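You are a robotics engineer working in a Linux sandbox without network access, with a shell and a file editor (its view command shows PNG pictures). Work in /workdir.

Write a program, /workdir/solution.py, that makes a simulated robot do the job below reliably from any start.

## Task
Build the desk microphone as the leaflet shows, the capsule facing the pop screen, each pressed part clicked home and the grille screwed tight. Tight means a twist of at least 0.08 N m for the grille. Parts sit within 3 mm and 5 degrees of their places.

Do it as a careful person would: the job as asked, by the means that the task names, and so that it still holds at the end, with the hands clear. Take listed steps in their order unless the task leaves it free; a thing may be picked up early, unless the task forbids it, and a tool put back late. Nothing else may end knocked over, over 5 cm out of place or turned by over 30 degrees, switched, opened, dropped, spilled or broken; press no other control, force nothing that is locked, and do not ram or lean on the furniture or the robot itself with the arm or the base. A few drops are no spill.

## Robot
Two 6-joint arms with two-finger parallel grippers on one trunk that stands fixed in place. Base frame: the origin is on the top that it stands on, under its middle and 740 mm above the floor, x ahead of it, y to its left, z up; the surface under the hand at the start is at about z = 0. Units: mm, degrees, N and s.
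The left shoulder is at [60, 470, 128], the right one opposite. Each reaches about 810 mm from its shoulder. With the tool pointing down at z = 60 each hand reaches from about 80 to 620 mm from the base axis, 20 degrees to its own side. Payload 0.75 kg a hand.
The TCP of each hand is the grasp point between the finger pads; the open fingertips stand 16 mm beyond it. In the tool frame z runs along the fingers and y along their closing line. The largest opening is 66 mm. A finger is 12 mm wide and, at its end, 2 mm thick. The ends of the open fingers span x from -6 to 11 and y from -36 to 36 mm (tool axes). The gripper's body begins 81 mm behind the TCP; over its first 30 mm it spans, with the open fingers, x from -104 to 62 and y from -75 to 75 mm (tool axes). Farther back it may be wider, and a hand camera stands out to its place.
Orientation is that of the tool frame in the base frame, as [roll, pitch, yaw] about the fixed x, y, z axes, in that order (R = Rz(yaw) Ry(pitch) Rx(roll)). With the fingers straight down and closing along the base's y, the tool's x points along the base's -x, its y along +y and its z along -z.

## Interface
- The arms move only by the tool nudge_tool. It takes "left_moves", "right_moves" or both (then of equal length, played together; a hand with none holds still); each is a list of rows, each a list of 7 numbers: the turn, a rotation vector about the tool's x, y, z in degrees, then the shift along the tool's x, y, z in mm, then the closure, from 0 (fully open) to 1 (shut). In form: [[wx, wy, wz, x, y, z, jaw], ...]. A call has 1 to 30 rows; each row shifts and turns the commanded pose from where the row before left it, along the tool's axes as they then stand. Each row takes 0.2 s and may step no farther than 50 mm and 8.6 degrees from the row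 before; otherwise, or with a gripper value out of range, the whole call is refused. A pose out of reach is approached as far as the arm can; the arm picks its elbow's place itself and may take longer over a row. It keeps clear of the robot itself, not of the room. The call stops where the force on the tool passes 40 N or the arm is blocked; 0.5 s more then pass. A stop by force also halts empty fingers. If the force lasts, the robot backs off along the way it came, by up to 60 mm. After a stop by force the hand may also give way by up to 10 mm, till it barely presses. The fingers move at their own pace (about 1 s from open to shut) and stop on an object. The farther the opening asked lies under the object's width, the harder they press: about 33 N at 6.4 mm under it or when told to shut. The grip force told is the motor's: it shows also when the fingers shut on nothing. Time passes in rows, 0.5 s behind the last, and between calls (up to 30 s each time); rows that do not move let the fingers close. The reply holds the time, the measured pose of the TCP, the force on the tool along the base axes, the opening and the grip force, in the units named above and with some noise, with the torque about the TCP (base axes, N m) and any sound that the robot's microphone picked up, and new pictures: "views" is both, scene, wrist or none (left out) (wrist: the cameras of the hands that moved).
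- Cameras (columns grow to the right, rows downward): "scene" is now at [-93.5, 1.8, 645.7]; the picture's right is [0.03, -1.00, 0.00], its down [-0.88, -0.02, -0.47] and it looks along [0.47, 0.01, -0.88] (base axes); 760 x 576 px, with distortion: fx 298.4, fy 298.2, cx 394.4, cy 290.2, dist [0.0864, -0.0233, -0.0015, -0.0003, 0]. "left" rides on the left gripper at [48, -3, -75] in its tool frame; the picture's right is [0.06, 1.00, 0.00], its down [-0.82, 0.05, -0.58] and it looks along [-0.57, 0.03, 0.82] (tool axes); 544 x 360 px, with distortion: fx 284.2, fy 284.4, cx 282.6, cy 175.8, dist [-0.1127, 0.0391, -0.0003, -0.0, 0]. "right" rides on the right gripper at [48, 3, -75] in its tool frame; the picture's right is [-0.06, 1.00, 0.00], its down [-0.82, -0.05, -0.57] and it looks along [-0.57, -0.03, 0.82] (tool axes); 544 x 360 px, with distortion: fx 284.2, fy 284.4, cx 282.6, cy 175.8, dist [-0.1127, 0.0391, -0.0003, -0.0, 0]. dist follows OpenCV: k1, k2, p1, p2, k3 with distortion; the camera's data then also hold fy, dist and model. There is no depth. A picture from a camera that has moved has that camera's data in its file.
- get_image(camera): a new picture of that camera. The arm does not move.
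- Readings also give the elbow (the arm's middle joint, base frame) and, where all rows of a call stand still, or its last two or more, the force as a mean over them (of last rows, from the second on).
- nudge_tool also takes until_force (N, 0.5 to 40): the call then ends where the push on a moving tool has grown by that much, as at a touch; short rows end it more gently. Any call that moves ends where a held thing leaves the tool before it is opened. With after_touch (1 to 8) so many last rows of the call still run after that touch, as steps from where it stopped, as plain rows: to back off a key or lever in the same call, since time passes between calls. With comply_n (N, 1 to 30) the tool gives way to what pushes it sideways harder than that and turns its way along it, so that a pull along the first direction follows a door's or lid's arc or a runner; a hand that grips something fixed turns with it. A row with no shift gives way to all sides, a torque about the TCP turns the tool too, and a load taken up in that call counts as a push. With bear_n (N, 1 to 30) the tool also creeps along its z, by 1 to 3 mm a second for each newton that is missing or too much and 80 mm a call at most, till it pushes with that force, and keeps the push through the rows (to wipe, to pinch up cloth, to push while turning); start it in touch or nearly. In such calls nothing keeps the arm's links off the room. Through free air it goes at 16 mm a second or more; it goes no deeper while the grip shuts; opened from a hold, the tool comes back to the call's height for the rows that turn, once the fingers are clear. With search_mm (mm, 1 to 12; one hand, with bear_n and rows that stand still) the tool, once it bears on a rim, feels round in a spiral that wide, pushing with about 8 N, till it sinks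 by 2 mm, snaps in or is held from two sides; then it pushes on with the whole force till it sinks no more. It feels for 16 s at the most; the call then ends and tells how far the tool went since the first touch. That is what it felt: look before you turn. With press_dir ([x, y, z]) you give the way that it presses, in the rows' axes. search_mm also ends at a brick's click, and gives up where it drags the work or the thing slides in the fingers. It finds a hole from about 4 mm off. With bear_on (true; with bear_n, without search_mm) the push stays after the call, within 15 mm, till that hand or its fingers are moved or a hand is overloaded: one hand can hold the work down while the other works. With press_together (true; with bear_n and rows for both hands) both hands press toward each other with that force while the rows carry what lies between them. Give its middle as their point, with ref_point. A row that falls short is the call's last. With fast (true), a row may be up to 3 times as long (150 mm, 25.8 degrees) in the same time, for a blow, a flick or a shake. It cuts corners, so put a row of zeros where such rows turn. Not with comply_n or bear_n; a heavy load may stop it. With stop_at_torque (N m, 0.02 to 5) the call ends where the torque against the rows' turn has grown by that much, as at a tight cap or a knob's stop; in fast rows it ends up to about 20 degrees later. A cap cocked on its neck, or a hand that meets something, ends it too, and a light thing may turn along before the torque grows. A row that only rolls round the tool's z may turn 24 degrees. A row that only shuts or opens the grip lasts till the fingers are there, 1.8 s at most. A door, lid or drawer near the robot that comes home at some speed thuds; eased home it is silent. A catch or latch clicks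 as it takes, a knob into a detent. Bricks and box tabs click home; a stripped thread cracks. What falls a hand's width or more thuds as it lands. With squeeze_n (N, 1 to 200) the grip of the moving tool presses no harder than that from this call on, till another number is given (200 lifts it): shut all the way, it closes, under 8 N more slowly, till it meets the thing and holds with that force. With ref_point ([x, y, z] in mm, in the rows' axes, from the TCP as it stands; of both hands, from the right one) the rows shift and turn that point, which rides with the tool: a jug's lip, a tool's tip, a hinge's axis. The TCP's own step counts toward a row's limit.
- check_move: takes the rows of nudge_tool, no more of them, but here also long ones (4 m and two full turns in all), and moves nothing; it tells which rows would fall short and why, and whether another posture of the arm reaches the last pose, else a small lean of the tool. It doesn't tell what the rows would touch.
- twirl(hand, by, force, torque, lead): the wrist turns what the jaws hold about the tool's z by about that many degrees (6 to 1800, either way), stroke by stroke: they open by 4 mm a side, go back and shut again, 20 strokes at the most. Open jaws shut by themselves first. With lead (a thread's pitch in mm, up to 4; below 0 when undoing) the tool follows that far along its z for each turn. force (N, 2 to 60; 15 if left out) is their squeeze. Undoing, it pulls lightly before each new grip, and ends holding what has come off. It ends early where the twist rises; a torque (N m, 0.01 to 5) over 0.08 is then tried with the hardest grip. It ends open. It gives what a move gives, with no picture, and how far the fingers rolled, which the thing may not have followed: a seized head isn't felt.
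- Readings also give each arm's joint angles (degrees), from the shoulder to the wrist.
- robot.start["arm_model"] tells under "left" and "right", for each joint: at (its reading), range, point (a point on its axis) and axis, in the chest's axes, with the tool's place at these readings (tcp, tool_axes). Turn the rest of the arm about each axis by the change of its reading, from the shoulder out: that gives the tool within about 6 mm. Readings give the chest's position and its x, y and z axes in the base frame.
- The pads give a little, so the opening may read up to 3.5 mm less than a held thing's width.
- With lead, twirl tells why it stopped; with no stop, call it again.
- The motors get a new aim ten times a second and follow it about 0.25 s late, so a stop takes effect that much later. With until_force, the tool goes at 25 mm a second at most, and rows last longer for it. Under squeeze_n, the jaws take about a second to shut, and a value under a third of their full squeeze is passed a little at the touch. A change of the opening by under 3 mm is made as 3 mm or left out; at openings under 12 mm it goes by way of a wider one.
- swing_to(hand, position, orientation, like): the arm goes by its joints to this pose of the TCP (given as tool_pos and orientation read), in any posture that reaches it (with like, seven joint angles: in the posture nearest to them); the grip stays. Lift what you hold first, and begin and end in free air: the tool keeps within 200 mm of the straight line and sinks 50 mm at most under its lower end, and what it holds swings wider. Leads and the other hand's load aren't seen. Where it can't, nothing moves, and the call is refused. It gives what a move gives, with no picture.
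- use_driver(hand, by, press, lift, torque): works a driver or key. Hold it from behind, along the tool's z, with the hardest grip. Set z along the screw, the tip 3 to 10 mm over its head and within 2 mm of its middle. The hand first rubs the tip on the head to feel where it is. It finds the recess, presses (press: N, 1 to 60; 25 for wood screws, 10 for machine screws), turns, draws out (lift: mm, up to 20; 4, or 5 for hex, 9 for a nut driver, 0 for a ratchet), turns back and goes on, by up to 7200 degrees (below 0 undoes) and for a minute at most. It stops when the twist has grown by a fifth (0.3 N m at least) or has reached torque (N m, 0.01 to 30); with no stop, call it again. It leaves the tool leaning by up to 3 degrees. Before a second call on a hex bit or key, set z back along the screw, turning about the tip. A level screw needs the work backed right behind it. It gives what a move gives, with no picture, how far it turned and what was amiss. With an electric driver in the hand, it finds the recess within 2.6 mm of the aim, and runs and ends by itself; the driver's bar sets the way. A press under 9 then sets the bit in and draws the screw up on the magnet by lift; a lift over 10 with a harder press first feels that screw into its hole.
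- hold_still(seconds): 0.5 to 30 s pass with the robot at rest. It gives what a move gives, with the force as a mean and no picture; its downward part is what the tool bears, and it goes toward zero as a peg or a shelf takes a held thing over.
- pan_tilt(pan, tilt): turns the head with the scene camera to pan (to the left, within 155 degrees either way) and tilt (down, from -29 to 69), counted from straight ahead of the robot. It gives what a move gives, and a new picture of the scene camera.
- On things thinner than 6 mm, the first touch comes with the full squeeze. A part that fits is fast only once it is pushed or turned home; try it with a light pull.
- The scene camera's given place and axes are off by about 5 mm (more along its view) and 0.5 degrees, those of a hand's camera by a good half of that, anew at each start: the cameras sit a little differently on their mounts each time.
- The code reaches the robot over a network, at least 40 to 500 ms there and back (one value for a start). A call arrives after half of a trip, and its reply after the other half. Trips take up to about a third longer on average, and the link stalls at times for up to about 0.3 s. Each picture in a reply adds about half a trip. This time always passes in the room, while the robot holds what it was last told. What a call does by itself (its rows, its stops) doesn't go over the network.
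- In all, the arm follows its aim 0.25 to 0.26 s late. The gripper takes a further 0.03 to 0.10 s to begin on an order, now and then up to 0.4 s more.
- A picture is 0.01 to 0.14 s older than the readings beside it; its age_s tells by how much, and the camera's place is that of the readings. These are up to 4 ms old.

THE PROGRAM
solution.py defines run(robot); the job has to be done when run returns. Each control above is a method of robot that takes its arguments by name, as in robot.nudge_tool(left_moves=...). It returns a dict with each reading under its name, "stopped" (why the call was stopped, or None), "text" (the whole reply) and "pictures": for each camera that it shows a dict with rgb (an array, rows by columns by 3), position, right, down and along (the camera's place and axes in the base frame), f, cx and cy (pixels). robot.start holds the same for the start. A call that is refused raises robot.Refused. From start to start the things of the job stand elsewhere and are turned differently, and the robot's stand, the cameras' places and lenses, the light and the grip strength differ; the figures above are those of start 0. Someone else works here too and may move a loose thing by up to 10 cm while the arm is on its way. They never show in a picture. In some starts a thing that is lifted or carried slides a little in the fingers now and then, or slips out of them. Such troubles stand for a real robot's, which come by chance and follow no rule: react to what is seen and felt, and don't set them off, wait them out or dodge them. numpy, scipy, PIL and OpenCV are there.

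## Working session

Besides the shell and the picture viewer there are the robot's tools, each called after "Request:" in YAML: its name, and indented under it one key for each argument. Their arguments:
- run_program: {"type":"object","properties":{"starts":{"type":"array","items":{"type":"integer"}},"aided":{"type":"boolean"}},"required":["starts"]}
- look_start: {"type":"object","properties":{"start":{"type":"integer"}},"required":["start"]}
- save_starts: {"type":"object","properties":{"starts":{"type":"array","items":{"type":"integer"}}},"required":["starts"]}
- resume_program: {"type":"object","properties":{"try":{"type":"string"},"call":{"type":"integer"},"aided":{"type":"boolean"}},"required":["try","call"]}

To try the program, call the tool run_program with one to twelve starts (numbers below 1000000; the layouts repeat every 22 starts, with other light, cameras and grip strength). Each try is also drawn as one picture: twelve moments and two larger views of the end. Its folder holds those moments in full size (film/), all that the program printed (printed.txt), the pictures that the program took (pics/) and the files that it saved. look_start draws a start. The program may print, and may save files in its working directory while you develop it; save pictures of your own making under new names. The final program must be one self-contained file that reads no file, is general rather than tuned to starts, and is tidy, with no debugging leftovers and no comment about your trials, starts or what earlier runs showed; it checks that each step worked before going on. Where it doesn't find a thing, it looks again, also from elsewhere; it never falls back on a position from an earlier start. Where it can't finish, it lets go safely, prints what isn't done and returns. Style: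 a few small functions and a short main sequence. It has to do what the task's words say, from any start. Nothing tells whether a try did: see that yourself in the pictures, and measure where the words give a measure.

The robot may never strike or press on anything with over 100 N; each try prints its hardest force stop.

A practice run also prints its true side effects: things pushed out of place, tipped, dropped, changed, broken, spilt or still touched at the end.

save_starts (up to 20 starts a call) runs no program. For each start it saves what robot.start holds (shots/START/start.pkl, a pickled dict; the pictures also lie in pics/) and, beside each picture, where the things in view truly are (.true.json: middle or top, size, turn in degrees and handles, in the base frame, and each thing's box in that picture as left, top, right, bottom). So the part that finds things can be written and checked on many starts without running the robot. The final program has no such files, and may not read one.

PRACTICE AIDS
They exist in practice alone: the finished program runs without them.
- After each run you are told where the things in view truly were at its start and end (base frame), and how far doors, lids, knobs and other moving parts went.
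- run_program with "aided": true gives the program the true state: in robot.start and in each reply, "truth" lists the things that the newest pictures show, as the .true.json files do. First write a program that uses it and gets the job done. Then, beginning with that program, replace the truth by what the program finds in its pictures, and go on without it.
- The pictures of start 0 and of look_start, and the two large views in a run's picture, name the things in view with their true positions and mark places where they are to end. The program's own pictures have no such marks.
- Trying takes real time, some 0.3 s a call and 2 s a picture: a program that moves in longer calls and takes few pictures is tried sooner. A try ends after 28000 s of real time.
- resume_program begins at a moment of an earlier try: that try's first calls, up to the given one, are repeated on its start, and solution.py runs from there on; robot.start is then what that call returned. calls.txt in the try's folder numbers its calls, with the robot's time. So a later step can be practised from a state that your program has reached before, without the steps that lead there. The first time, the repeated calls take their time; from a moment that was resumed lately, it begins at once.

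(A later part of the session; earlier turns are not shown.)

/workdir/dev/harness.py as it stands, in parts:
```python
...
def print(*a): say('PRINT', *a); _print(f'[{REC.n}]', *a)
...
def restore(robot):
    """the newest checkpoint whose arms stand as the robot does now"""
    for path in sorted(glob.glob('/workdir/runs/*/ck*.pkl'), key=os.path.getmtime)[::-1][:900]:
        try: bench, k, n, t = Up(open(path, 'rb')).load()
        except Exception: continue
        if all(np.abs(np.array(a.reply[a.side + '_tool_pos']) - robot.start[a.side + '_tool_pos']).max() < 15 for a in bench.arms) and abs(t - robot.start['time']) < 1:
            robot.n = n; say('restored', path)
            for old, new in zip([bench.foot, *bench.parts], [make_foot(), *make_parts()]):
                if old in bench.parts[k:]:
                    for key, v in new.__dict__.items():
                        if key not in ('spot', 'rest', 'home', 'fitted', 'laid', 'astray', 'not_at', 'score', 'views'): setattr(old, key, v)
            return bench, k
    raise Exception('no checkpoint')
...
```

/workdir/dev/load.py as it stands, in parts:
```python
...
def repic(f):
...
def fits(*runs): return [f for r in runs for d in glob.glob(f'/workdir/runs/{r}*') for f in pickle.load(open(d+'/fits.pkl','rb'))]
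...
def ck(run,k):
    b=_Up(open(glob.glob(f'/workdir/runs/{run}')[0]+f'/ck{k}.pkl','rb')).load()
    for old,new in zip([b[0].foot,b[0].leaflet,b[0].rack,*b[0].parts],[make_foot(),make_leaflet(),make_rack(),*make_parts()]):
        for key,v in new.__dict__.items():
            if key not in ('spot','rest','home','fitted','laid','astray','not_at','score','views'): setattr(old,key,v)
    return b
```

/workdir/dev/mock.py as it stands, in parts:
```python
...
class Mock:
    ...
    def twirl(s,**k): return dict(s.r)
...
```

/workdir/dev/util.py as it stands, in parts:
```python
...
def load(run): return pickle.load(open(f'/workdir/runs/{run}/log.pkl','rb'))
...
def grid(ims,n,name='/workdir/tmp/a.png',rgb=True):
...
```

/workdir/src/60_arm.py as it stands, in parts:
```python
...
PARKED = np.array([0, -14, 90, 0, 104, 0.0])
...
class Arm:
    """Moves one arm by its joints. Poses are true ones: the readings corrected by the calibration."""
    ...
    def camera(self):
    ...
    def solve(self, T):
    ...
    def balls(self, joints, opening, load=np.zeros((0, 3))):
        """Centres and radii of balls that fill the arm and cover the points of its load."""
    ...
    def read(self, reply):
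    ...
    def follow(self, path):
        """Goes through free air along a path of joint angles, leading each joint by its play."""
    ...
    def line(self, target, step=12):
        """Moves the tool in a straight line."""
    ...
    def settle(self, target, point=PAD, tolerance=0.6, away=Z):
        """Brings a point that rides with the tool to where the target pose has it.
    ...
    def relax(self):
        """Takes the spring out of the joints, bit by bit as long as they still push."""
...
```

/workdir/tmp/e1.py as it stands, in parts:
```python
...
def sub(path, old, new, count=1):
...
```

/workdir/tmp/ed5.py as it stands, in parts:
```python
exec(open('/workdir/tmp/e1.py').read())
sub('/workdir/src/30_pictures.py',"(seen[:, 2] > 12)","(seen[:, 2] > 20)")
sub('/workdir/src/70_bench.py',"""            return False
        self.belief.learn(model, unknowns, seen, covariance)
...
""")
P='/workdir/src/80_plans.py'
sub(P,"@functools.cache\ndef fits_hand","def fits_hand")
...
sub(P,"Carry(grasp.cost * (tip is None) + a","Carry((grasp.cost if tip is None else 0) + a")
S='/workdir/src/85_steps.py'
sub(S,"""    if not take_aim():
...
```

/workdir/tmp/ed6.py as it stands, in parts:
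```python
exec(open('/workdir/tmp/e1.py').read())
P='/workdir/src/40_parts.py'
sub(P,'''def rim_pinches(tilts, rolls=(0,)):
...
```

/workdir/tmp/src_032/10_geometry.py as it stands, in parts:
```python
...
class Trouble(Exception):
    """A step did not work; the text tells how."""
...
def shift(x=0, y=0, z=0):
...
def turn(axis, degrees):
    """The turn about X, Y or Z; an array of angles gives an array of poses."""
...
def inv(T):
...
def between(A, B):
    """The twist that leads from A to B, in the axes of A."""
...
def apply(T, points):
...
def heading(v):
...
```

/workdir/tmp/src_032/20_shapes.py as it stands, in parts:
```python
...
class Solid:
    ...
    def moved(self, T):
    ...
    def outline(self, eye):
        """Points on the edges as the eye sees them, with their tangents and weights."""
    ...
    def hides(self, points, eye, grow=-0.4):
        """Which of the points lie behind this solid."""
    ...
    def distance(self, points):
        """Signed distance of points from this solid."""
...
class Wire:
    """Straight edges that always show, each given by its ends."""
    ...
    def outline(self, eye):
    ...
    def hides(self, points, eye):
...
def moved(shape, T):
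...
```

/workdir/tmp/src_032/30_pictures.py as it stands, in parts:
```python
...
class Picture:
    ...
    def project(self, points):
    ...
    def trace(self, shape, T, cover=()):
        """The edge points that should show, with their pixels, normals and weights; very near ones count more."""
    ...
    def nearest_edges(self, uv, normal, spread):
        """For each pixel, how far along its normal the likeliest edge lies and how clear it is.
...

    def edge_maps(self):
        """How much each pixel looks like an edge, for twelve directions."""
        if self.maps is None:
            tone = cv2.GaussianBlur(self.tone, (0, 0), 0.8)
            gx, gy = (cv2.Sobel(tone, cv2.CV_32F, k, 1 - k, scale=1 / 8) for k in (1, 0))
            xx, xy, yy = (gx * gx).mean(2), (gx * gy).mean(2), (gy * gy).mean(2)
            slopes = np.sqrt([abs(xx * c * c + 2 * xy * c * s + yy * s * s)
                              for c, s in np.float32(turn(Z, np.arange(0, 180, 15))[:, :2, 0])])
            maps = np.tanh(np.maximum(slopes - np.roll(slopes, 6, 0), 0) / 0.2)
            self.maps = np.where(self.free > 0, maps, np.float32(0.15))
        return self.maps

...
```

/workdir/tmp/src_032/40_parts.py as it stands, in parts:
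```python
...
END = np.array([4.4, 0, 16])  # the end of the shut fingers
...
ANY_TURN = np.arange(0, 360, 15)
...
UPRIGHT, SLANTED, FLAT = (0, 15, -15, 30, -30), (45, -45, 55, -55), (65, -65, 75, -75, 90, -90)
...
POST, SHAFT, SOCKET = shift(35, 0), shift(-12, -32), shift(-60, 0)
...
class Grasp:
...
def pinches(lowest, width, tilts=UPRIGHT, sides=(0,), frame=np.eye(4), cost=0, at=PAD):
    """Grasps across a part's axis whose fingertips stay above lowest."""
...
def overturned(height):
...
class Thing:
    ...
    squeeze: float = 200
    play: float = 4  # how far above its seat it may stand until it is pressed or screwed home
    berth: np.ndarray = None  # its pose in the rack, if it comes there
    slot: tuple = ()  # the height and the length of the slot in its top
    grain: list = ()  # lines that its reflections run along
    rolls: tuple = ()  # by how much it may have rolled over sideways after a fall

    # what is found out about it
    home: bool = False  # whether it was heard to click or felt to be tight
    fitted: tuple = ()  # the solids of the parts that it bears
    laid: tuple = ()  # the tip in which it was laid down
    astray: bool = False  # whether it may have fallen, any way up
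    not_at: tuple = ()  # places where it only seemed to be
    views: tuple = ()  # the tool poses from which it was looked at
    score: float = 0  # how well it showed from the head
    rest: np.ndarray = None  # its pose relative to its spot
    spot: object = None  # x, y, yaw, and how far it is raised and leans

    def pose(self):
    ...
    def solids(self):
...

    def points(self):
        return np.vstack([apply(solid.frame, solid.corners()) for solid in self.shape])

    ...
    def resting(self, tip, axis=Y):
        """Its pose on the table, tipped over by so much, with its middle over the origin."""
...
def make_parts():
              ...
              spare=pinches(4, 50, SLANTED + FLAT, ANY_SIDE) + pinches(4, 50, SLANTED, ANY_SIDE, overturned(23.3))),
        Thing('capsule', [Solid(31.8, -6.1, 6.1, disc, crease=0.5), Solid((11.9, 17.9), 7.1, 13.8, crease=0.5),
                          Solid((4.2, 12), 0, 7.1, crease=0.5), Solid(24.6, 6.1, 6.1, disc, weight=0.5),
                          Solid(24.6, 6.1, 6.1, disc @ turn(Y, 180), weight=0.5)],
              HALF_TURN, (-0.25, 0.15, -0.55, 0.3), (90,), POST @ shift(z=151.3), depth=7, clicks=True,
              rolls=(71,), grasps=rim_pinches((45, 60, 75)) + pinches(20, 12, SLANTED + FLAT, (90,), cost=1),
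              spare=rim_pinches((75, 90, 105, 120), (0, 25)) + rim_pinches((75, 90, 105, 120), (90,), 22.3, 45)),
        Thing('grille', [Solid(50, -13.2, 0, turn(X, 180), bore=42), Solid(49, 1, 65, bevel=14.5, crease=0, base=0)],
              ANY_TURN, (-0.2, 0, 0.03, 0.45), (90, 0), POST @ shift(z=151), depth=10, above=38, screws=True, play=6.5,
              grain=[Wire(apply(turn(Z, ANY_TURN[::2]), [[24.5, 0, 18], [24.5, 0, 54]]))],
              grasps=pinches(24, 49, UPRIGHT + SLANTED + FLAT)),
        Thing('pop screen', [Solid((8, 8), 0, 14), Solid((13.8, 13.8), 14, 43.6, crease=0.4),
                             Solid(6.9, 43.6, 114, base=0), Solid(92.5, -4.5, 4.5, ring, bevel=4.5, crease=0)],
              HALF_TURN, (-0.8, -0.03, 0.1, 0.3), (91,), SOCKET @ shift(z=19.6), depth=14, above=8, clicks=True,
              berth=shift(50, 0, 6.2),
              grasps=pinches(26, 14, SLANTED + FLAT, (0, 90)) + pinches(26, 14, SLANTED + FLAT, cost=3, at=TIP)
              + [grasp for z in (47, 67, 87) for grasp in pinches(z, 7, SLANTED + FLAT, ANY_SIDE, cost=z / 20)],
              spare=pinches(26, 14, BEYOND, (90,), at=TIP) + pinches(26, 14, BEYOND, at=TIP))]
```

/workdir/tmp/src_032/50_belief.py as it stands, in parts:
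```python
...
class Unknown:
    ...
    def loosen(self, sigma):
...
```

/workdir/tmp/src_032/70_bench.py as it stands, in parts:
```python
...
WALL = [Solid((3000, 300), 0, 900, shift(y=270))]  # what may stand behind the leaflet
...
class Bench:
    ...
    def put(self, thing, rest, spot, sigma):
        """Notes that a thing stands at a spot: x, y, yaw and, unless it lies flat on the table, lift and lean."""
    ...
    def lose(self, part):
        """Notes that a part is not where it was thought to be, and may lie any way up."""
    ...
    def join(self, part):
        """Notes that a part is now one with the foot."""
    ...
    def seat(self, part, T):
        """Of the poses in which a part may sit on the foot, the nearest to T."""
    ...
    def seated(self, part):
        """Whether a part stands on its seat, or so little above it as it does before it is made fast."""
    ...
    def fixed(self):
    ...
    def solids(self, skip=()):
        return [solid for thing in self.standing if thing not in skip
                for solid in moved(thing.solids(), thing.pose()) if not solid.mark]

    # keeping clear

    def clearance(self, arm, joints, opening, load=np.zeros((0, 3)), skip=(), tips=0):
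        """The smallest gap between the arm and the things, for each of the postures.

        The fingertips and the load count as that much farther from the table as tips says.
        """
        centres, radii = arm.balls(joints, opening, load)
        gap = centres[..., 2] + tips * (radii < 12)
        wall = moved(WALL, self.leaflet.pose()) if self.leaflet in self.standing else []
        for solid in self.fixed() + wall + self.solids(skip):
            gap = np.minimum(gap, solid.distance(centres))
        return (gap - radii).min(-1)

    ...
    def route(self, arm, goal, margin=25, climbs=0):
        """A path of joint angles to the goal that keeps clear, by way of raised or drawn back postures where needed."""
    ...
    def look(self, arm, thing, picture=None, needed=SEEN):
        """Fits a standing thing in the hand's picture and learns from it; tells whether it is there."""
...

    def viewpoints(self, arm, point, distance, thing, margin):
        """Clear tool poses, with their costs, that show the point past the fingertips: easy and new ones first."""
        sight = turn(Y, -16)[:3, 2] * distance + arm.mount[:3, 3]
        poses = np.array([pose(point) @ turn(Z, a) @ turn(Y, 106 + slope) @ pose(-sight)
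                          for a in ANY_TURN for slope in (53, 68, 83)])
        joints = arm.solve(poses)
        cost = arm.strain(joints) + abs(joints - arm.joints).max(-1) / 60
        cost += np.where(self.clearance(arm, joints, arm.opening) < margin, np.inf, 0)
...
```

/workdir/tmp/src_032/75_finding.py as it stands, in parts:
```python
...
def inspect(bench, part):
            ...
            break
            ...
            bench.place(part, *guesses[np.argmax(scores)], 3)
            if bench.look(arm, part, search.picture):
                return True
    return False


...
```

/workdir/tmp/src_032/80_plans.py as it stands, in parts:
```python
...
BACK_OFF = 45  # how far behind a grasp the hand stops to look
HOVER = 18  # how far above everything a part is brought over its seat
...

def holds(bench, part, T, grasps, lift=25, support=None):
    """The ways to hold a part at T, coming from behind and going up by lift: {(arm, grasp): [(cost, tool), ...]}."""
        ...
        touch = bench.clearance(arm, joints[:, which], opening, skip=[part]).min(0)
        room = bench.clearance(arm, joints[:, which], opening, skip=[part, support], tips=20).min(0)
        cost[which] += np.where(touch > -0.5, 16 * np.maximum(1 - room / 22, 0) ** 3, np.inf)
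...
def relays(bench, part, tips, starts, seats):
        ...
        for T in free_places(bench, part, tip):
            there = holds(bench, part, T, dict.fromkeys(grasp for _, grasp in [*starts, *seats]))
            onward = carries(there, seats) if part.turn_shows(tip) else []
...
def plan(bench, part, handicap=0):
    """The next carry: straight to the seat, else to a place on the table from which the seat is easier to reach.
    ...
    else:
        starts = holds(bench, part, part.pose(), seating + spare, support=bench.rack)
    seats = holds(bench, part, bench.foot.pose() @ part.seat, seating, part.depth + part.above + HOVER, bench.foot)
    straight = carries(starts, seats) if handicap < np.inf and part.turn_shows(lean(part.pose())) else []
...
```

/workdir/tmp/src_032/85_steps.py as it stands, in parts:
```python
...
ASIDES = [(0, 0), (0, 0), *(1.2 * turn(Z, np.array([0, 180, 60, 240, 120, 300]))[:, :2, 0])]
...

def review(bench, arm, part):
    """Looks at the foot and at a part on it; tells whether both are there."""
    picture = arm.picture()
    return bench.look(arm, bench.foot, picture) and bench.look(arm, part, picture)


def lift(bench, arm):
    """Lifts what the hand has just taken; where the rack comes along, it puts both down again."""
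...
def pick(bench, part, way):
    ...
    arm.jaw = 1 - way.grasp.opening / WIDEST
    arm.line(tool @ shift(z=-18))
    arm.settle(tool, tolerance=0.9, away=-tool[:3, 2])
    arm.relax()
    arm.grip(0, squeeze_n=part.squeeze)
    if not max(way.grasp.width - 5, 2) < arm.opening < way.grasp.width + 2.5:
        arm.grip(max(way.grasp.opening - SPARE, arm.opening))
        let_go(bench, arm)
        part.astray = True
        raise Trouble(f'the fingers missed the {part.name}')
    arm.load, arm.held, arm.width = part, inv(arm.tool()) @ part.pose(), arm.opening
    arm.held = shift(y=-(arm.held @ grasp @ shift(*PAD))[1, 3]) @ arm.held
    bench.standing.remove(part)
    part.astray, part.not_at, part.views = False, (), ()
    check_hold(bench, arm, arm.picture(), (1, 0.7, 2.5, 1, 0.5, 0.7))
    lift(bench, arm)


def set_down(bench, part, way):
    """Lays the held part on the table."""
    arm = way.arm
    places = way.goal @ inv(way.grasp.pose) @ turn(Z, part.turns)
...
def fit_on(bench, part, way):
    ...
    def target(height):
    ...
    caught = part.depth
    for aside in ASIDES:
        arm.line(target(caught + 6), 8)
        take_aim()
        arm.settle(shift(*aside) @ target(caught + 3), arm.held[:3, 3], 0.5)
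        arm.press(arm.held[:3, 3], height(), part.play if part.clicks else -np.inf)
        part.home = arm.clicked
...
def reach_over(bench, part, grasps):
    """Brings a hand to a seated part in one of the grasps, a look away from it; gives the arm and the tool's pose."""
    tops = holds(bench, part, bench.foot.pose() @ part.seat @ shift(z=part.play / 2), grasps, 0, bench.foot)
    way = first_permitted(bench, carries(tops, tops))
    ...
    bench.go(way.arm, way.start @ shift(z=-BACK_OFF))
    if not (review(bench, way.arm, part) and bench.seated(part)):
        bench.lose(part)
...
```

```bash
cd /workdir && ls dev tmp/q*.py; cat dev/mock.py; cat tmp/q6.py; sed -n 1,40p tmp/q10.py
```

```text
tmp/q1.py
tmp/q10.py
tmp/q2.py
tmp/q3.py
tmp/q4.py
tmp/q5.py
tmp/q6.py
tmp/q7.py
tmp/q8.py
tmp/q9.py

dev:
__pycache__
bias.py
brief.py
build.sh
dims.py
draw.py
fits.py
harness.py
kin.py
layouts.pkl
lib0.py
load.py
mock.py
plot.py
presses.py
t1.py
t2.py
t3.py
t4.py
t5.py
t6.py
util.py
vis.py
yaws.py
import sys,os,pickle,glob,json,numpy as np
from scipy.spatial.transform import Rotation as R
class Mock:
    class Refused(Exception): pass
    def __init__(s,n):
        s.start=pickle.load(open(f'/workdir/shots/{n}/start.pkl','rb'))
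        s.start['truth']=json.load(open(glob.glob(f'/workdir/shots/{n}/pics/*scene.true.json')[0]))['things']
        s.r=dict(s.start); s.r['stopped']=None; s.r['text']=''
    def nudge_tool(s,left_moves=None,right_moves=None,**k):
        for side,rows in (('left',left_moves),('right',right_moves)):
            if not rows: continue
            assert len(rows)<=30
            p=np.array(s.r[side+'_tool_pos'],float); A=R.from_euler('xyz',s.r[side+'_orientation'],degrees=True)
            for r in rows:
                assert np.linalg.norm(r[:3])<=8.6 and np.linalg.norm(r[3:6])<=50,r
                p=p+A.apply(r[3:6]); A=A*R.from_rotvec(r[:3],degrees=True)
            s.r[side+'_tool_pos']=list(p); s.r[side+'_orientation']=list(A.as_euler('xyz',degrees=True)); s.r[side+'_opening']=66*(1-r[6]); s.r['time']+=.2*len(rows)+.7
        return dict(s.r)
    def check_move(s,**k): return {'text':'every row is in reach'}
    def twirl(s,**k): return dict(s.r)
    def pan_tilt(s,**k): return dict(s.r)
    def get_image(s,camera): return dict(s.r)
if __name__=='__main__':
    os.makedirs('/workdir/tmp/mock',exist_ok=True); os.chdir('/workdir/tmp/mock')
    g={}; exec(compile(open('/workdir/solution.py').read(),'/workdir/solution.py','exec'),g); g['run'](Mock(int(sys.argv[1])))
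exec(open('/workdir/dev/load.py').read())
import time
permitted=lambda b,a,t: True
seen=set()
for p in sorted(glob.glob('/workdir/runs/02[2-8]_*/ck10.pkl'))[::-1]:
    run=p.split('/')[-2]; n=int(run.split('start')[1])%22
    if n in seen: continue
    try: b=ck(run,10)[0]
    except Exception as e: continue
    seen.add(n); part=b.parts[10]
    starts=holds(b,part,part.pose(),[*part.grasps,*part.spare],support=b.rack)
    seats=holds(b,part,b.foot.pose()@part.seat,part.grasps,part.depth+part.above+HOVER,b.foot)
    best={}
    for w in carries(starts,seats):
        z=(w.grasp.pose@shift(*PAD))[2,3]; key='blk' if w.grasp.width==14 else 'z%d'%(47+20*int((z-47)/20))
        best.setdefault(key,round(w.cost-w.grasp.cost,1))
    R=relays(b,part,[91],starts,{k:v for k,v in seats.items() if k[1].width==14})
    r=min(R,key=lambda w:w.cost) if R else None
    print(n,run,dict(sorted(best.items())),'relay to blk',r and (round(r.cost,1),r.grasp.width),'seat blk',min([v[0][0].round(1) for k,v in seats.items() if k[1].width==14],default=None),flush=True)
exec(open('/workdir/dev/load.py').read())
import time
permitted=lambda b,a,t: True
rng=np.random.default_rng(int(sys.argv[1])); seen=set(); tot=bad=0
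for p in sorted(glob.glob('/workdir/runs/02[2-8]_*/ck0.pkl'))[::-1]:
    run=p.split('/')[-2]; n=int(run.split('start')[1])%22
    if n in seen or n%2!=int(sys.argv[1])%2: continue
    try: b=ck(run,0)[0]
    except Exception as e: continue
    seen.add(n); out=[]
    for k,part in enumerate(b.parts):
        if part not in b.standing: out.append(f'{k}:unseen'); b.standing.append(part); b.join(part); continue
        usable=[g for g in [*part.grasps,*part.spare] if fits_hand(part,g)]
        v0=part.spot.value.copy(); res=[]
        for trial in range(1 if part.berth is not None else 7):
            for _ in range(50):
                a=rng.uniform(0,7); d=rng.uniform(40,100)*(trial>0)
                b.put(part,part.rest,v0+[d*np.cos(a),d*np.sin(a),rng.uniform(-30,30)*(trial>0),0,0,0],[1,1,1])
                P=apply(part.pose(),part.points())
                if trial==0 or P[:,0].min()>-60 and min(s.distance(P).min() for s in b.fixed()+b.solids([part]))>10: break
            st=holds(b,part,part.pose(),usable,support=b.rack); c=min([v[0][0] for v in st.values()],default=99)
            tot+=1; bad+=c==99
            if c>(8 if trial==0 else 14): out.append(f'{k}{"" if trial else "*"}:{c:.0f}@{part.middle()[:2].round().astype(int).tolist()}')
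        b.put(part,part.rest,v0,[1,1,1]); b.join(part)
    print(n,*out,flush=True)
print(tot,bad)
```

```bash
cd /workdir && cat > tmp/e2.py <<'EOF'
exec(open('/workdir/tmp/e1.py').read())
B='/workdir/src/70_bench.py'
sub(B,'''        return [solid for thing in self.standing if thing not in skip
                for solid in moved(thing.solids(), thing.pose()) if not solid.mark]
''','''        return [solid for thing in self.standing if thing not in skip for solid in thing.placed()]
''')
sub(B,'''    def clearance(self, arm, joints, opening, load=np.zeros((0, 3)), skip=(), tips=0):
        """The smallest gap between the arm and the things, for each of the postures.

        The fingertips and the load count as that much farther from the table as tips says.
        """
        centres, radii = arm.balls(joints, opening, load)
        gap = centres[..., 2] + tips * (radii < 12)
        wall = moved(WALL, self.leaflet.pose()) if self.leaflet in self.standing else []
        for solid in self.fixed() + wall + self.solids(skip):
''','''    def clearance(self, arm, joints, opening, load=np.zeros((0, 3)), skip=(), support=None):
        """The smallest gap between the arm and the things, for each of the postures.

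        Where a support is named, the fingers may come as near to it and to the table as they need.
        """
        centres, radii = arm.balls(joints, opening, load)
        gap = centres[..., 2]
        for solid in support.placed() if support in self.standing else ():
            gap = np.minimum(gap, solid.distance(centres))
        gap = gap + 20 * (radii < 12) * (support is not None)
        wall = moved(WALL, self.leaflet.pose()) if self.leaflet in self.standing else []
        for solid in self.fixed() + wall + self.solids([*skip, support]):
''')
P='/workdir/src/40_parts.py'
sub(P,'''    def points(self):
''','''    def placed(self):
        return [solid for solid in moved(self.solids(), self.pose()) if not solid.mark]

    def points(self):
''')
sub(P,'''              ANY_TURN, (-0.2, 0, 0.03, 0.45), (90, 0), POST @ shift(z=151), depth=10, above=38, screws=True, play=6.5,
              grain=[Wire(apply(turn(Z, ANY_TURN[::2]), [[24.5, 0, 18], [24.5, 0, 54]]))],
              grasps=pinches(24, 49, UPRIGHT + SLANTED + FLAT)),''','''              ANY_TURN, (-0.2, 0, 0.03, 0.45), (90, 0, 180), POST @ shift(z=151), depth=10, above=38, screws=True,
              play=6.5, grain=[Wire(apply(turn(Z, ANY_TURN[::2]), [[24.5, 0, 18], [24.5, 0, 54]]))],
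              grasps=pinches(24, 49, UPRIGHT + SLANTED + FLAT),
              spare=pinches(24, 49, SLANTED + FLAT, frame=overturned(65))),''')
sub(P,'''    home: bool = False  # whether it was heard to click or felt to be tight
''','''    home: bool = False  # whether it was heard to click or felt to be tight
    wound: float = 0  # how far it was screwed
''')
L='/workdir/src/80_plans.py'
sub(L,'def holds(bench, part, T, grasps, lift=25, support=None):','def holds(bench, part, T, grasps, support, lift=25):')
sub(L,'skip=[part, support], tips=20).min(0)','skip=[part], support=support).min(0)')
sub(L,'for _, grasp in [*starts, *seats]))','for _, grasp in [*starts, *seats]), part)')
sub(L,'seating + spare, support=bench.rack)','seating + spare, bench.rack)')
sub(L,'seating, part.depth + part.above + HOVER, bench.foot)','seating, bench.foot, part.depth + part.above + HOVER)')
sub('/workdir/src/85_steps.py','grasps, 0, bench.foot)','grasps, bench.foot, 0)')
EOF
python3 tmp/e2.py; grep -n "holds(" src/*
```

```text
src/80_plans.py:16:def holds(bench, part, T, grasps, support, lift=25):
src/80_plans.py:99:            there = holds(bench, part, T, dict.fromkeys(grasp for _, grasp in [*starts, *seats]), part)
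src/80_plans.py:120:        starts = holds(bench, part, part.pose(), seating + spare, bench.rack)
src/80_plans.py:121:    seats = holds(bench, part, bench.foot.pose() @ part.seat, seating, bench.foot, part.depth + part.above + HOVER)
src/85_steps.py:148:    tops = holds(bench, part, bench.foot.pose() @ part.seat @ shift(z=part.play / 2), grasps, bench.foot, 0)
```

```bash
cd /workdir && cat > tmp/e2.py <<'EOF'
exec(open('/workdir/tmp/e1.py').read())
B='/workdir/src/70_bench.py'
sub(B,'skip=(), support=None):','skip=(), support=None, tips=0):')
sub(B,'        Where a support is named, the fingers may come as near to it and to the table as they need.','        The fingers count as that much farther from the table and from the support as tips says.')
sub(B,'gap = gap + 20 * (radii < 12) * (support is not None)','gap = gap + tips * (radii < 12)')
L='/workdir/src/80_plans.py'
sub(L,'def holds(bench, part, T, grasps, support, lift=25):','def holds(bench, part, T, grasps, support=None, lift=25):')
sub(L,'skip=[part], support=support).min(0)','skip=[part], support=support, tips=20).min(0)')
sub(L,'for _, grasp in [*starts, *seats]), part)','for _, grasp in [*starts, *seats]))')
S='/workdir/src/85_steps.py'
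sub(S,'''    for aside in ASIDES:
        arm.line(target(caught + 6), 8)
''','''    for aside in ASIDES:
        if bench.clearance(arm, arm.solve(target(0)), arm.opening, support=bench.foot, tips=20) < 1:
            break
        arm.line(target(caught + 6), 8)
''')
sub(S,'''def review(bench, arm, part):
    """Looks at the foot and at a part on it; tells whether both are there."""
    picture = arm.picture()
    return bench.look(arm, bench.foot, picture) and bench.look(arm, part, picture)


''','')
sub(B,'''    def viewpoints(self''','''    def review(self, arm, part, picture=None):
        """Looks at the foot and at a part on it; tells whether both are there and the part hides what it should."""
        picture, foot = picture or arm.picture(), self.foot
        if not (self.look(arm, foot, picture) and self.look(arm, part, picture)):
            return False
        view = inv(arm.camera())
        return picture.shows_through(foot.solids(), view @ foot.pose(), moved(part.placed(), view)) < 0.36

    def viewpoints(self''')
s=open(S).read().replace('review(bench, way.arm, part)','bench.review(way.arm, part)').replace('review(bench, arm, part)','bench.review(arm, part)'); open(S,'w').write(s)
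sub('/workdir/src/30_pictures.py','''    def edge_maps(self):''','''    def shows_through(self, shape, T, cover):
        """Of the edges of a shape that lie behind the cover, the share that shows all the same."""
        p, uv, normal, weight = self.trace(shape, T)
        if len(p) < 10:
            return 0
        weight = weight * np.any([solid.hides(apply(T, p), np.zeros(3), -1.5) for solid in cover], 0)
        offset, clear = self.nearest_edges(uv, normal, 1.2)
        return weight @ (clear / (1 + 2 * offset ** 2) ** 2) / (weight.sum() + 10)

    def edge_maps(self):''')
sub('/workdir/src/75_finding.py','''            if bench.look(arm, part, search.picture):
                return True''','''            if (bench.review if bench.seated(part) else bench.look)(arm, part, search.picture):
                return True''')
sub(S,'''    arm.line(tool @ shift(z=-18))
    for _ in range(14):
        arm.settle(tool, tolerance=1)
        arm.relax()
        reply = arm.read(bench.robot.twirl(hand=arm.side, by=240, force=25, torque=0.15, lead=1.0))
        tight = 'torque asked for' in str(reply['stopped']) and reply['fingers rolled'] < 10
        arm.slack = np.zeros(6)
        arm.follow([arm.solve(tool @ shift(z=-BACK_OFF * tight))])
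        if tight:
            break
    bench.foot.spot.loosen([4, 4, 5, 0, 0, 0])
    part.spot.loosen([2, 2, 0, 3, 1, 1])
    part.home = tight and bench.review(arm, part) and bench.seated(part)
    if not part.home:
        raise Trouble(f'the {part.name} does not get tight')
''','''    arm.line(tool @ shift(z=-18))
    for _ in range(14):
        arm.settle(tool, tolerance=1)
        arm.relax()
        reply = arm.read(bench.robot.twirl(hand=arm.side, by=240, force=25, torque=0.15, lead=1.0))
        part.wound += reply['fingers rolled']
        stuck = bool(reply['stopped']) and reply['fingers rolled'] < 10
        arm.slack = np.zeros(6)
        arm.follow([arm.solve(tool @ shift(z=-BACK_OFF * stuck))])
        if stuck:
            break
    bench.foot.spot.loosen([4, 4, 5, 0, 0, 0])
    part.spot.loosen([2, 2, 0, 3, 1, 1])
    if not (bench.review(arm, part) and bench.seated(part)):
        bench.lose(part)
        raise Trouble(f'the {part.name} is not where it was')
    part.home = stuck and 'torque asked for' in reply['stopped'] and part.wound > 600
    if not part.home:
        raise Trouble(f'the {part.name} does not get tight')
''')
EOF
python3 tmp/e2.py; sed -i 's#glob.glob(.\/workdir\/src\/\*.py.)#glob.glob(__import__("os").environ.get("SRC","/workdir/src")+"/*.py")#' dev/load.py; sed -i "s/'score','views'):/'score','views','wound'):/" dev/load.py; sed -i "s/'score', 'views'):/'score', 'views', 'wound'):/" dev/harness.py; head -4 dev/load.py
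python3 - <<'EOF'
import pickle,glob,collections
c=collections.Counter(); tot=[]
for d in glob.glob('/workdir/runs/0[23]*_*/calls.pkl'):
    try: C=pickle.load(open(d,'rb'))
    except Exception: continue
    t=[(r.get('stopped'),r.get('fingers rolled')) for n,k,r in C if n=='twirl']
    for s,f in t: c[s,type(f).__name__]+=1
    if t: tot.append(round(sum(f or 0 for s,f in t)))
print(c); print(sorted(tot))
EOF
```

```text
import sys,glob,pickle; sys.path.insert(0,'/workdir/dev')
from util import *
from mock import Mock
for f in sorted(glob.glob(__import__("os").environ.get("SRC","/workdir/src")+"/*.py")): exec(compile(open(f).read(),f,'exec'))
Counter({(None, 'float'): 119, ('the twist at the wrist rose to the torque asked for', 'float'): 104, ('the grip shut on nothing', 'float'): 2})
[0, 215, 1054, 1058, 1059, 1061, 1061, 1061, 1063, 1065, 1066, 1066, 1066, 1066, 1066, 1067, 1068, 1070, 1070, 1070, 1071, 1071, 1071, 1071, 1071, 1073, 1075, 1075, 1076, 1076, 1079, 1093, 1101, 1104, 1105, 1129, 1131, 1134, 1139, 1218, 1219]
```

```bash
cd /workdir && python3 - <<'EOF'
import pickle,glob,collections
for d in glob.glob('/workdir/runs/0[23]*_*/calls.pkl'):
    try: C=pickle.load(open(d,'rb'))
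    except Exception: continue
    t=[(r.get('stopped'),r.get('fingers rolled')) for n,k,r in C if n=='twirl']
    if t and sum(f for s,f in t)<1000: print(d,t)
EOF
cat > tmp/r1.py <<'EOF'
exec(open('/workdir/dev/load.py').read())
import time
permitted=lambda b,a,t: True
Arm.barred=lambda s,p: []
seen={}
for p in sorted(glob.glob('/workdir/runs/02[2-8]_*/ck0.pkl')+glob.glob('/workdir/runs/032_*/ck0.pkl'))[::-1]:
    run=p.split('/')[-2]; n=int(run.split('start')[1])%22
    if n in seen: continue
    try: b=ck(run,0)[0]
    except Exception as e: continue
    if len(b.standing)==14: seen[n]=b
t0=time.process_time()
for n,b in sorted(seen.items()):
    out=[]
    for k,part in enumerate(b.parts):
        s=''
        try:
            for _ in range(4):
                w=plan(b,part); s+=f'{w.cost:.0f}'+('' if k not in(4,10) else f'{w.arm.side[0]}{w.grasp.width}')
                a=w.arm; a.joints=PARKED.copy(); a.opening=66; a.load=None
                b.route(a,a.solve(w.start@shift(z=-BACK_OFF)))
                a.joints=a.solve(shift(z=25)@w.start); a.opening=w.grasp.width; a.load=part; a.held=inv(w.start)@part.pose(); b.standing.remove(part)
                b.route(a,a.solve(shift(z=25 if w.tip is not None else part.depth+part.above+HOVER)@w.goal))
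                T=w.goal@a.held; a.load=None; a.opening=66; a.joints=PARKED.copy()
                if w.tip is None: b.standing.append(part); break
                s+='>'; rest=part.resting(w.tip); yaw = heading(T[:3, 2]) if 30 < w.tip < 150 else heading(T[:3, 1]) - 90
                b.put(part, rest, [*(T[:2, 3] - (turn(Z, yaw) @ rest)[:2, 3]), yaw], [2, 2, 3])
            if part.clicks or part.screws:
                top = shift(z=part.points()[:, 2].max() + 3)
                G=[Grasp(shift(z=48) @ turn(Y, 180), 50)] if part.screws else [Grasp(top @ turn(Y, 180 + t) @ shift(*-END), 0, abs(t) / 5) for t in UPRIGHT]
                tops=holds(b,part,b.foot.pose()@part.seat@shift(z=part.play/2),G,lift=0,support=b.foot)
                if not tops: s+='(notop)'
        except Trouble as e:
            s+='!'+str(e); a.load=None; a.joints=PARKED.copy()
            if part not in b.standing: b.standing.append(part)
        out.append(s); b.join(part)
    print(n,*out,flush=True)
print(time.process_time()-t0)
EOF
(SRC=/workdir/tmp/src_032 OMP_NUM_THREADS=1 python3 tmp/r1.py > tmp/r1_old.txt 2>&1 &) ; OMP_NUM_THREADS=1 python3 tmp/r1.py > tmp/r1_new.txt 2>&1; sleep 5; paste -d'\n' tmp/r1_old.txt tmp/r1_new.txt
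```

```text
/workdir/runs/024_start20/calls.pkl [(None, 215.0)]
/workdir/runs/032_start47/calls.pkl [('the grip shut on nothing', 0.0), ('the grip shut on nothing', 0.0), ('the twist at the wrist rose to the torque asked for', 0.0)]
0 0 0 0 0 1r26 0 0 1 2 5 1r14
0 0 0 0 0 1r26 0 0 1 2 5 1r14
1 0 0 1 0 2r26 0 0 1 3 4 1r14
1 0 0 1 0 2r26 0 0 1 3 4 1r14
2 0 1 1 3 0r26 1 1 0 3 6 6r7
2 0 1 1 4 0r26 1 1 0 3 6 6r7
3 0 1 1 1 0r26 1 1 0 5 4 6r7
3 0 1 1 1 0r26 1 1 0 9 4 5r7
4 1 0 0 0 8r12 0 0 1 6>1 4 8r7
4 1 0 0 0 8r12 0 0 1 6>1 4 13r14>5l14
5 0 0 0 1 0r26 0 1 0 9>4 5 7r7
5 1 0 0 1 0r26 0 1 0 9>4 5 7r7
6 0 0 1 1 1l26 1 1 1 4 4 1l14
6 0 0 1 1 1l26 1 1 1 4 4 1l14
7 0 0 0 1 0r26 0 0 0 7>2 6 4r7
7 0 0 0 1 0r26 0 0 0 6>2 6 4r7
8 1 0 0 0 2l26 1 0 9 6>1 5 5l7
8 1 0 0 0 2l26 1 0 8 6>1 5 5l7
9 0 0 0 0 0r26 0 0 1 7>3 5 6r7
9 0 0 0 0 0r26 0 0 1 7>3 5 6r7
10 2 1 0 0 2l26 1 0 1 6 5 6l7
10 2 1 0 0 1l26 1 0 1 6 5 6l7
11 0 1 1 1 0r26 1 1 1 8 4 7r7
11 0 1 1 1 0r26 1 1 1 8 4 7r7
12 0 0 0 0 1r26 0 0 1 2 5 6r7
12 0 0 0 0 1r26 0 0 1 2 5 6r7
13 1 0 1 0 0r26 0 0 0 2 4 13r7
13 1 0 1 0 0r26 0 0 0 2 4 14r7
14 0 0 0 0 1r26 0 0 1 5 5 9r7
14 0 0 0 0 1r26 0 0 1 7 5 10r7
15 0 0 0 0 0r26 0 0 1 4 4 8r7
15 0 0 0 0 0r26 0 0 1 4 4 17r7
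16 0 0 0 0 0r26 0 1 0 8>4 5 6r7
16 0 0 0 0 0r26 0 1 0 7>3 5 8r7
17 0 0 0 0 1r26 0 0 1 6 5 4r14
17 0 0 0 0 1r26 0 0 1 7>2 5 3r14
18 0 0 0 0 0r26 1 1 1 13>7 4 6r7
18 0 0 0 0 0r26 1 1 1 15>7 4 6r7
19 0 0 0 0 1r26 1 1 0 2 5 4r7
19 0 0 0 0 1r26 1 1 0 2 5 4r7
20 2 0 0 0 0r26 0 1 0 4 5 2r14
20 2 1 0 0 0r26 0 1 0 5 5 2r14
21 0 0 0 0 0r26 0 0 1 5 5 4r7
21 0 0 0 0 0r26 0 0 1 5 5 4r7
242.05994467099998
329.632567257
```

```bash
cd /workdir && sed -n '/==== 10/,$p' runs/032_start57/dev.txt | cut -c1-125 | sed 's/prior.*//' | awk '/FIT_ON/{f=1} f' | grep -v "settle off" | awk '!/check_hold/ || !s[$1]++' | head -100
```

```text
[687 1149]  FIT_ON pop screen
[690 1159]   fit203 check_hold pop screen q=0.38 d [-0.05  0.06  0.01 -0.11  0.1  -0.13] 
[690 1159]   fit208 look foot q=0.38 d [ 0.17  0.22  0.3  -0.41  2.43 -1.06] 
[693 1165]   fit209 check_hold pop screen q=0.55 d [ 0.03 -0.01 -0.01  0.01  0.06  0.04] 
[693 1165]   fit211 look foot q=0.51 d [ 0.21  0.01 -0.15 -0.02  0.62 -0.33] 
[694 1168]     press 16.7
[695 1168]       press off [-0.13 -0.15 14.71] rot [ 0.  -0.  -0.1] F [-1.7 -1.   1.6] op 5.6
[696 1169]       press off [ 0.26 -0.6  12.52] rot [ 0.  -0.1 -0. ] F [0.3 0.1 3.1] op 5.6
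[697 1170]       press off [ 0.64 -1.32 12.76] rot [ 0.2 -0.3  0.1] F [-1.   1.5  4.7] op 5.6
[698 1171]       press off [ 0.94 -1.91 12.69] rot [ 0.4 -0.5  0. ] F [-1.5 -0.7  8.9] op 5.6
[699 1172]       press off [ 1.16 -1.9  12.71] rot [ 0.4 -0.6  0.1] F [-0.6 -0.5 14.7] op 5.6
[703 1175]   fit212 check_hold pop screen q=0.52 d [ 0.05  0.1  -0.01 -0.04  0.05 -0.08] 
[703 1175]   fit217 look foot q=0.54 d [ 0.12  0.02 -0.02  0.01  0.11 -0.07] 
[705 1178]   fit218 check_hold pop screen q=0.57 d [-0.02  0.06 -0.   -0.05 -0.    0.01] 
[705 1178]   fit220 look foot q=0.55 d [ 0.1   0.02  0.01 -0.08 -0.09 -0.05] 
[707 1184]     press 16.3
[708 1184]       press off [ 0.16 -0.37 14.  ] rot [0.1 0.  0. ] F [-1.1 -0.8  0.2] op 5.6
[709 1185]       press off [ 0.44 -1.08 12.63] rot [ 0.2 -0.2  0.1] F [-1.7 -0.3  3.6] op 5.6
[710 1186]       press off [ 0.54 -1.18 12.63] rot [ 0.2 -0.2  0.1] F [-1.9  0.3  3.7] op 5.6
[711 1187]       press off [ 0.77 -1.93 12.58] rot [ 0.5 -0.5 -0. ] F [-1.8 -0.3 10.4] op 5.9
[712 1188]       press off [ 0.77 -1.93 12.58] rot [ 0.5 -0.5 -0. ] F [-1.1 -1.5 14.3] op 5.9
[716 1191]   fit221 check_hold pop screen q=0.45 d [ 0.2   0.06 -0.01 -0.03  0.21 -0.1 ] 
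[716 1191]   fit226 look foot q=0.54 d [ 0.08  0.    0.03  0.04  0.14 -0.01] 
[718 1194]   fit227 check_hold pop screen q=0.51 d [-0.04  0.03  0.   -0.02 -0.04  0.01] 
[718 1194]   fit232 look foot q=0.59 d [ 0.08 -0.    0.02 -0.06  0.01  0.01] 
[720 1200]     press 17.2
[721 1201]       press off [ 0.07 -0.04 14.63] rot [-0.1 -0.  -0.1] F [-1.  -0.9  1.5] op 5.9
[722 1202]       press off [ 0.43 -0.8  12.15] rot [ 0.  -0.2 -0.1] F [-0.3  0.5  2.1] op 5.9
[723 1203]       press off [ 0.89 -1.37 12.09] rot [ 0.1 -0.4 -0.1] F [-1.2  1.1  5.1] op 5.9
[724 1204]       press off [ 1.21 -1.7  12.02] rot [ 0.3 -0.6 -0.1] F [-1.  -1.2 11.8] op 5.9
[725 1204]       press off [ 1.22 -1.68 12.02] rot [ 0.2 -0.6 -0.1] F [-0.9  0.2 13. ] op 5.9
[729 1208]   fit233 check_hold pop screen q=0.50 d [-0.    0.04 -0.   -0.01 -0.01 -0.04] 
[729 1208]   fit238 look foot q=0.56 d [ 0.08  0.01  0.01 -0.09 -0.16 -0.09] 
[731 1211]   fit239 check_hold pop screen q=0.52 d [-0.02  0.01 -0.   -0.02 -0.01  0.01] 
[731 1211]   fit244 look foot q=0.59 d [0.06 0.01 0.02 0.08 0.1  0.09] 
[735 1222]     press 17.2
[736 1223]       press off [-0.13 -0.35 15.05] rot [ 0.  -0.  -0.1] F [ 0.2 -1.2  0.5] op 5.9
[737 1223]       press off [ 0.19 -0.38 12.04] rot [-0.1  0.  -0.1] F [-1.7 -0.1  2.5] op 5.9
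[738 1224]       press off [ 0.78 -2.03 12.23] rot [ 0.2 -0.5 -0. ] F [-1.5 -0.2  6.7] op 5.9
[739 1225]       press off [ 1.09 -2.4  12.16] rot [ 0.3 -0.7 -0.1] F [-0.8 -0.7 11.4] op 5.9
[740 1226]       press off [ 1.09 -2.3  12.16] rot [ 0.3 -0.7 -0.1] F [ 0.5 -2.2 15.2] op 5.9
[744 1229]   fit245 check_hold pop screen q=0.51 d [-0.06  0.02  0.    0.02 -0.05 -0.04] 
[744 1229]   fit250 look foot q=0.60 d [ 0.06  0.01  0.01 -0.01 -0.16  0.  ] 
[746 1232]   fit251 check_hold pop screen q=0.53 d [-0.01  0.02 -0.01 -0.02 -0.02  0.01] 
[746 1232]   fit256 look foot q=0.59 d [0.04 0.02 0.02 0.03 0.07 0.04] 
[748 1239]     press 17.3
[749 1240]       press off [ 0.17  0.56 14.71] rot [-0.1  0.  -0.1] F [-0.7 -0.3  0.9] op 5.9
[750 1240]       press off [ 0.48 -0.05 12.42] rot [-0.  -0.1  0. ] F [-0.3 -0.2  2.8] op 5.9
[751 1241]       press off [ 0.93 -0.73 12.35] rot [ 0.2 -0.3  0.1] F [-0.8  1.5  4.5] op 5.9
[752 1242]       press off [ 1.07 -1.68 12.2 ] rot [ 0.4 -0.6  0.2] F [-2.5 -0.6 10.9] op 5.9
[753 1243]       press off [ 1.17 -1.68 12.1 ] rot [ 0.4 -0.6  0.2] F [-0.8 -1.  15. ] op 5.9
[756 1245]   fit257 check_hold pop screen q=0.54 d [ 0.06  0.06 -0.   -0.03  0.07 -0.08] 
[756 1245]   fit262 look foot q=0.57 d [ 0.05 -0.    0.02  0.11 -0.05  0.12] 
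[758 1249]   fit263 check_hold pop screen q=0.54 d [ 0.01  0.04 -0.   -0.02  0.01 -0.01] 
[758 1249]   fit268 look foot q=0.61 d [ 0.05  0.02  0.02 -0.06  0.06 -0.14] 
[762 1260]     press 17.1
[763 1260]       press off [-0.12 -0.22 14.8 ] rot [0.1 0.  0.1] F [ 0.1 -0.5  1.4] op 5.9
[764 1261]       press off [ 0.18 -0.25 12.11] rot [-0.  -0.1  0. ] F [-1.3 -0.1  1. ] op 5.9
[765 1262]       press off [ 0.63 -1.27 11.76] rot [ 0.2 -0.4  0.1] F [-2.   1.1  6. ] op 5.9
[766 1263]       press off [ 0.73 -1.27 11.76] rot [ 0.2 -0.4  0.1] F [-1.9  0.3 11.7] op 5.9
[767 1264]       press off [ 0.82 -1.34 11.78] rot [ 0.3 -0.5  0.1] F [ 0.3 -0.7 14.3] op 5.9
[770 1266]   fit269 check_hold pop screen q=0.50 d [ 0.08  0.04 -0.    0.01  0.07 -0.04] 
[770 1266]   fit274 look foot q=0.57 d [ 0.06  0.01  0.03 -0.04  0.04 -0.13] 
[772 1270]   fit275 check_hold pop screen q=0.54 d [ 0.04  0.02 -0.   -0.01  0.04  0.01] 
[772 1270]   fit280 look foot q=0.61 d [ 0.04  0.    0.03  0.05  0.15 -0.  ] 
[774 1276]     press 17.2
[775 1277]       press off [-0.1  -0.09 14.03] rot [-0.1  0.  -0.1] F [-0.8 -1.1  0.1] op 5.9
[776 1278]       press off [ 0.33 -1.54 11.98] rot [ 0.2 -0.3 -0.1] F [-1.7  0.3  5.9] op 5.9
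[777 1278]       press off [ 0.56 -1.63 11.89] rot [ 0.2 -0.4 -0.1] F [-1.5  0.2  5.6] op 5.9
[778 1279]       press off [ 0.74 -1.86 11.93] rot [ 0.4 -0.6  0. ] F [-1.1 -1.1  9.7] op 5.9
[779 1280]       press off [ 0.72 -1.9  11.93] rot [ 0.3 -0.6 -0.1] F [-1.7 -1.1 12.6] op 5.9
[783 1283]   fit281 check_hold pop screen q=0.52 d [-0.05  0.    0.01  0.01 -0.04 -0.02] 
[783 1283]   fit286 look foot q=0.58 d [ 0.04  0.02 -0.   -0.01 -0.18 -0.04] 
[785 1287]   fit287 check_hold pop screen q=0.53 d [-0.02  0.    0.   -0.02 -0.01  0.01] 
[785 1287]   fit292 look foot q=0.62 d [0.03 0.01 0.01 0.02 0.07 0.02] 
[787 1294]     press 16.6
[788 1295]       press off [ 0.73 -0.23 14.6 ] rot [-0.1 -0.2  0. ] F [-0.5 -0.3  1.2] op 5.9
[789 1296]       press off [ 0.72 -0.33 12.69] rot [-0.1 -0.2  0. ] F [-1.  -0.7  1. ] op 5.9
[790 1296]       press off [ 0.98 -0.84 12.21] rot [-0.  -0.3  0. ] F [-0.5 -0.3  2.6] op 5.9
[791 1297]       press off [ 1.22 -0.81 11.92] rot [ 0.1 -0.4 -0. ] F [-1.2  0.  10. ] op 5.9
[792 1298]       press off [ 1.33 -0.93 11.94] rot [ 0.2 -0.5  0.4] F [-0.3 -1.2 14.7] op 5.9
[796 1301]   fit293 check_hold pop screen q=0.50 d [-0.09 -0.    0.01  0.04 -0.08 -0.01] 
[796 1301]   fit298 look foot q=0.59 d [0.03 0.02 0.05 0.09 0.23 0.02] 
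[801 1305]   plan 16.6 left w5.6 tip 91 tilt 57 34 [105.  11. 115. -68.  61. 119.] [ 53.  22. 110.  29.  73.  40.] to [183. 1
[801 1305]  SET_DOWN pop screen
[804 1317]   fit299 check_hold pop screen q=0.41 d [ 0.18  0.06 -0.02 -0.07  0.23 -0.03] 
[805 1320]     press 4
[806 1320]       press off [-0.1  -0.01  2.  ] rot [ 0.1  0.  -0.1] F [0.7 0.5 2.3] op 5.6
[807 1321]       press off [-0.2   0.02  1.4 ] rot [ 0.1 -0.   0. ] F [ 0.3 -1.3  1.7] op 5.6
[808 1322]       press off [ 0.51  0.41 -1.01] rot [-0.  -0.1  0. ] F [-0.7 -0.2  6.8] op 5.6
[809 1323]       press off [ 0.3   0.25 -1.  ] rot [ 0.  -0.   0.1] F [-1.   1.2  7.7] op 5.6
[810 1324]       press off [ 0.29 -0.12 -1.09] rot [ 0.1  0.  -0.2] F [-0.3 -0.6 12. ] op 5.6
[811 1325]       press off [ 0.5  -0.16 -1.2 ] rot [ 0.2 -0.   0.2] F [-0.4  0.7 16.1] op 5.6
[815 1328]     grip 21.6 -> 21.6 0.1
[817 1331]     grip 66 -> 66.1 0.0
[817 1331] PRINT Trying again: the pop screen does not go onto its seat.
[817 1331]  LOCATE pop screen
[820 1335]    head 0 69
[820 1335]   survey foot:0.36/6 leaflet:0.52/21 rack:0.64/8 screen:0.62/3
[820 1335]  INSPECT pop screen
```

```bash
cd /workdir && cat > tmp/s9.py <<'EOF'
exec(open('/workdir/dev/load.py').read())
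run=sys.argv[1]; F=fits(run); b=ck(run,10)[0]; part=b.parts[10]; ims=[]
for i,j in eval(sys.argv[2]):
    p=repic(F[j]); Th=F[i]['out'][1]; Tf=F[j]['out'][1]; S=int(sys.argv[3]) if len(sys.argv)>3 else 7
    c=p.project(apply(Th,[[0,0,10]]))[0]
    im=cv2.resize(((p.rgb/255.)**.5*255).astype(np.uint8),None,fx=S,fy=S,interpolation=cv2.INTER_CUBIC); raw=im.copy()
    for shape,T,col in ((part.shape,Th,(0,255,0)),(b.foot.shape,Tf,(255,0,0))):
        P,t,w=outline(shape,inv(T)[:3,3])
        for u,v in p.project(apply(T,P[w>0])): cv2.circle(im,(int((u+.5)*S),int((v+.5)*S)),1,col,-1)
    u,v=(c*S).astype(int)
    ims+=[x[max(v-250,0):v+250,max(u-190,0):u+190] for x in (raw,im)]
    print(i,j,between(Tf@b.seat(part,b.foot.pose()@inv(Tf)@Th),Th), 'cam in part',inv(Th)[:3,3])
grid(ims,4)
EOF
python3 tmp/s9.py 032_start57 "[(203,208),(209,211),(212,217),(293,298)]"
```

```text
203 208 [ 0.22 -1.03 -0.5  -1.03 -0.1  43.2 ] cam in part [-98.71  -0.24  68.13]
209 211 [ 0.01 -0.17  0.11  0.56  0.33 20.  ] cam in part [-99.44  -0.46  66.02]
212 217 [-0.18 -0.6  -0.03  2.09 -1.   12.77] cam in part [-99.52  -0.46  65.94]
293 298 [ 0.51 -0.22 -0.62  1.9  -0.81 11.84] cam in part [-99.9   -0.81  66.49]
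```

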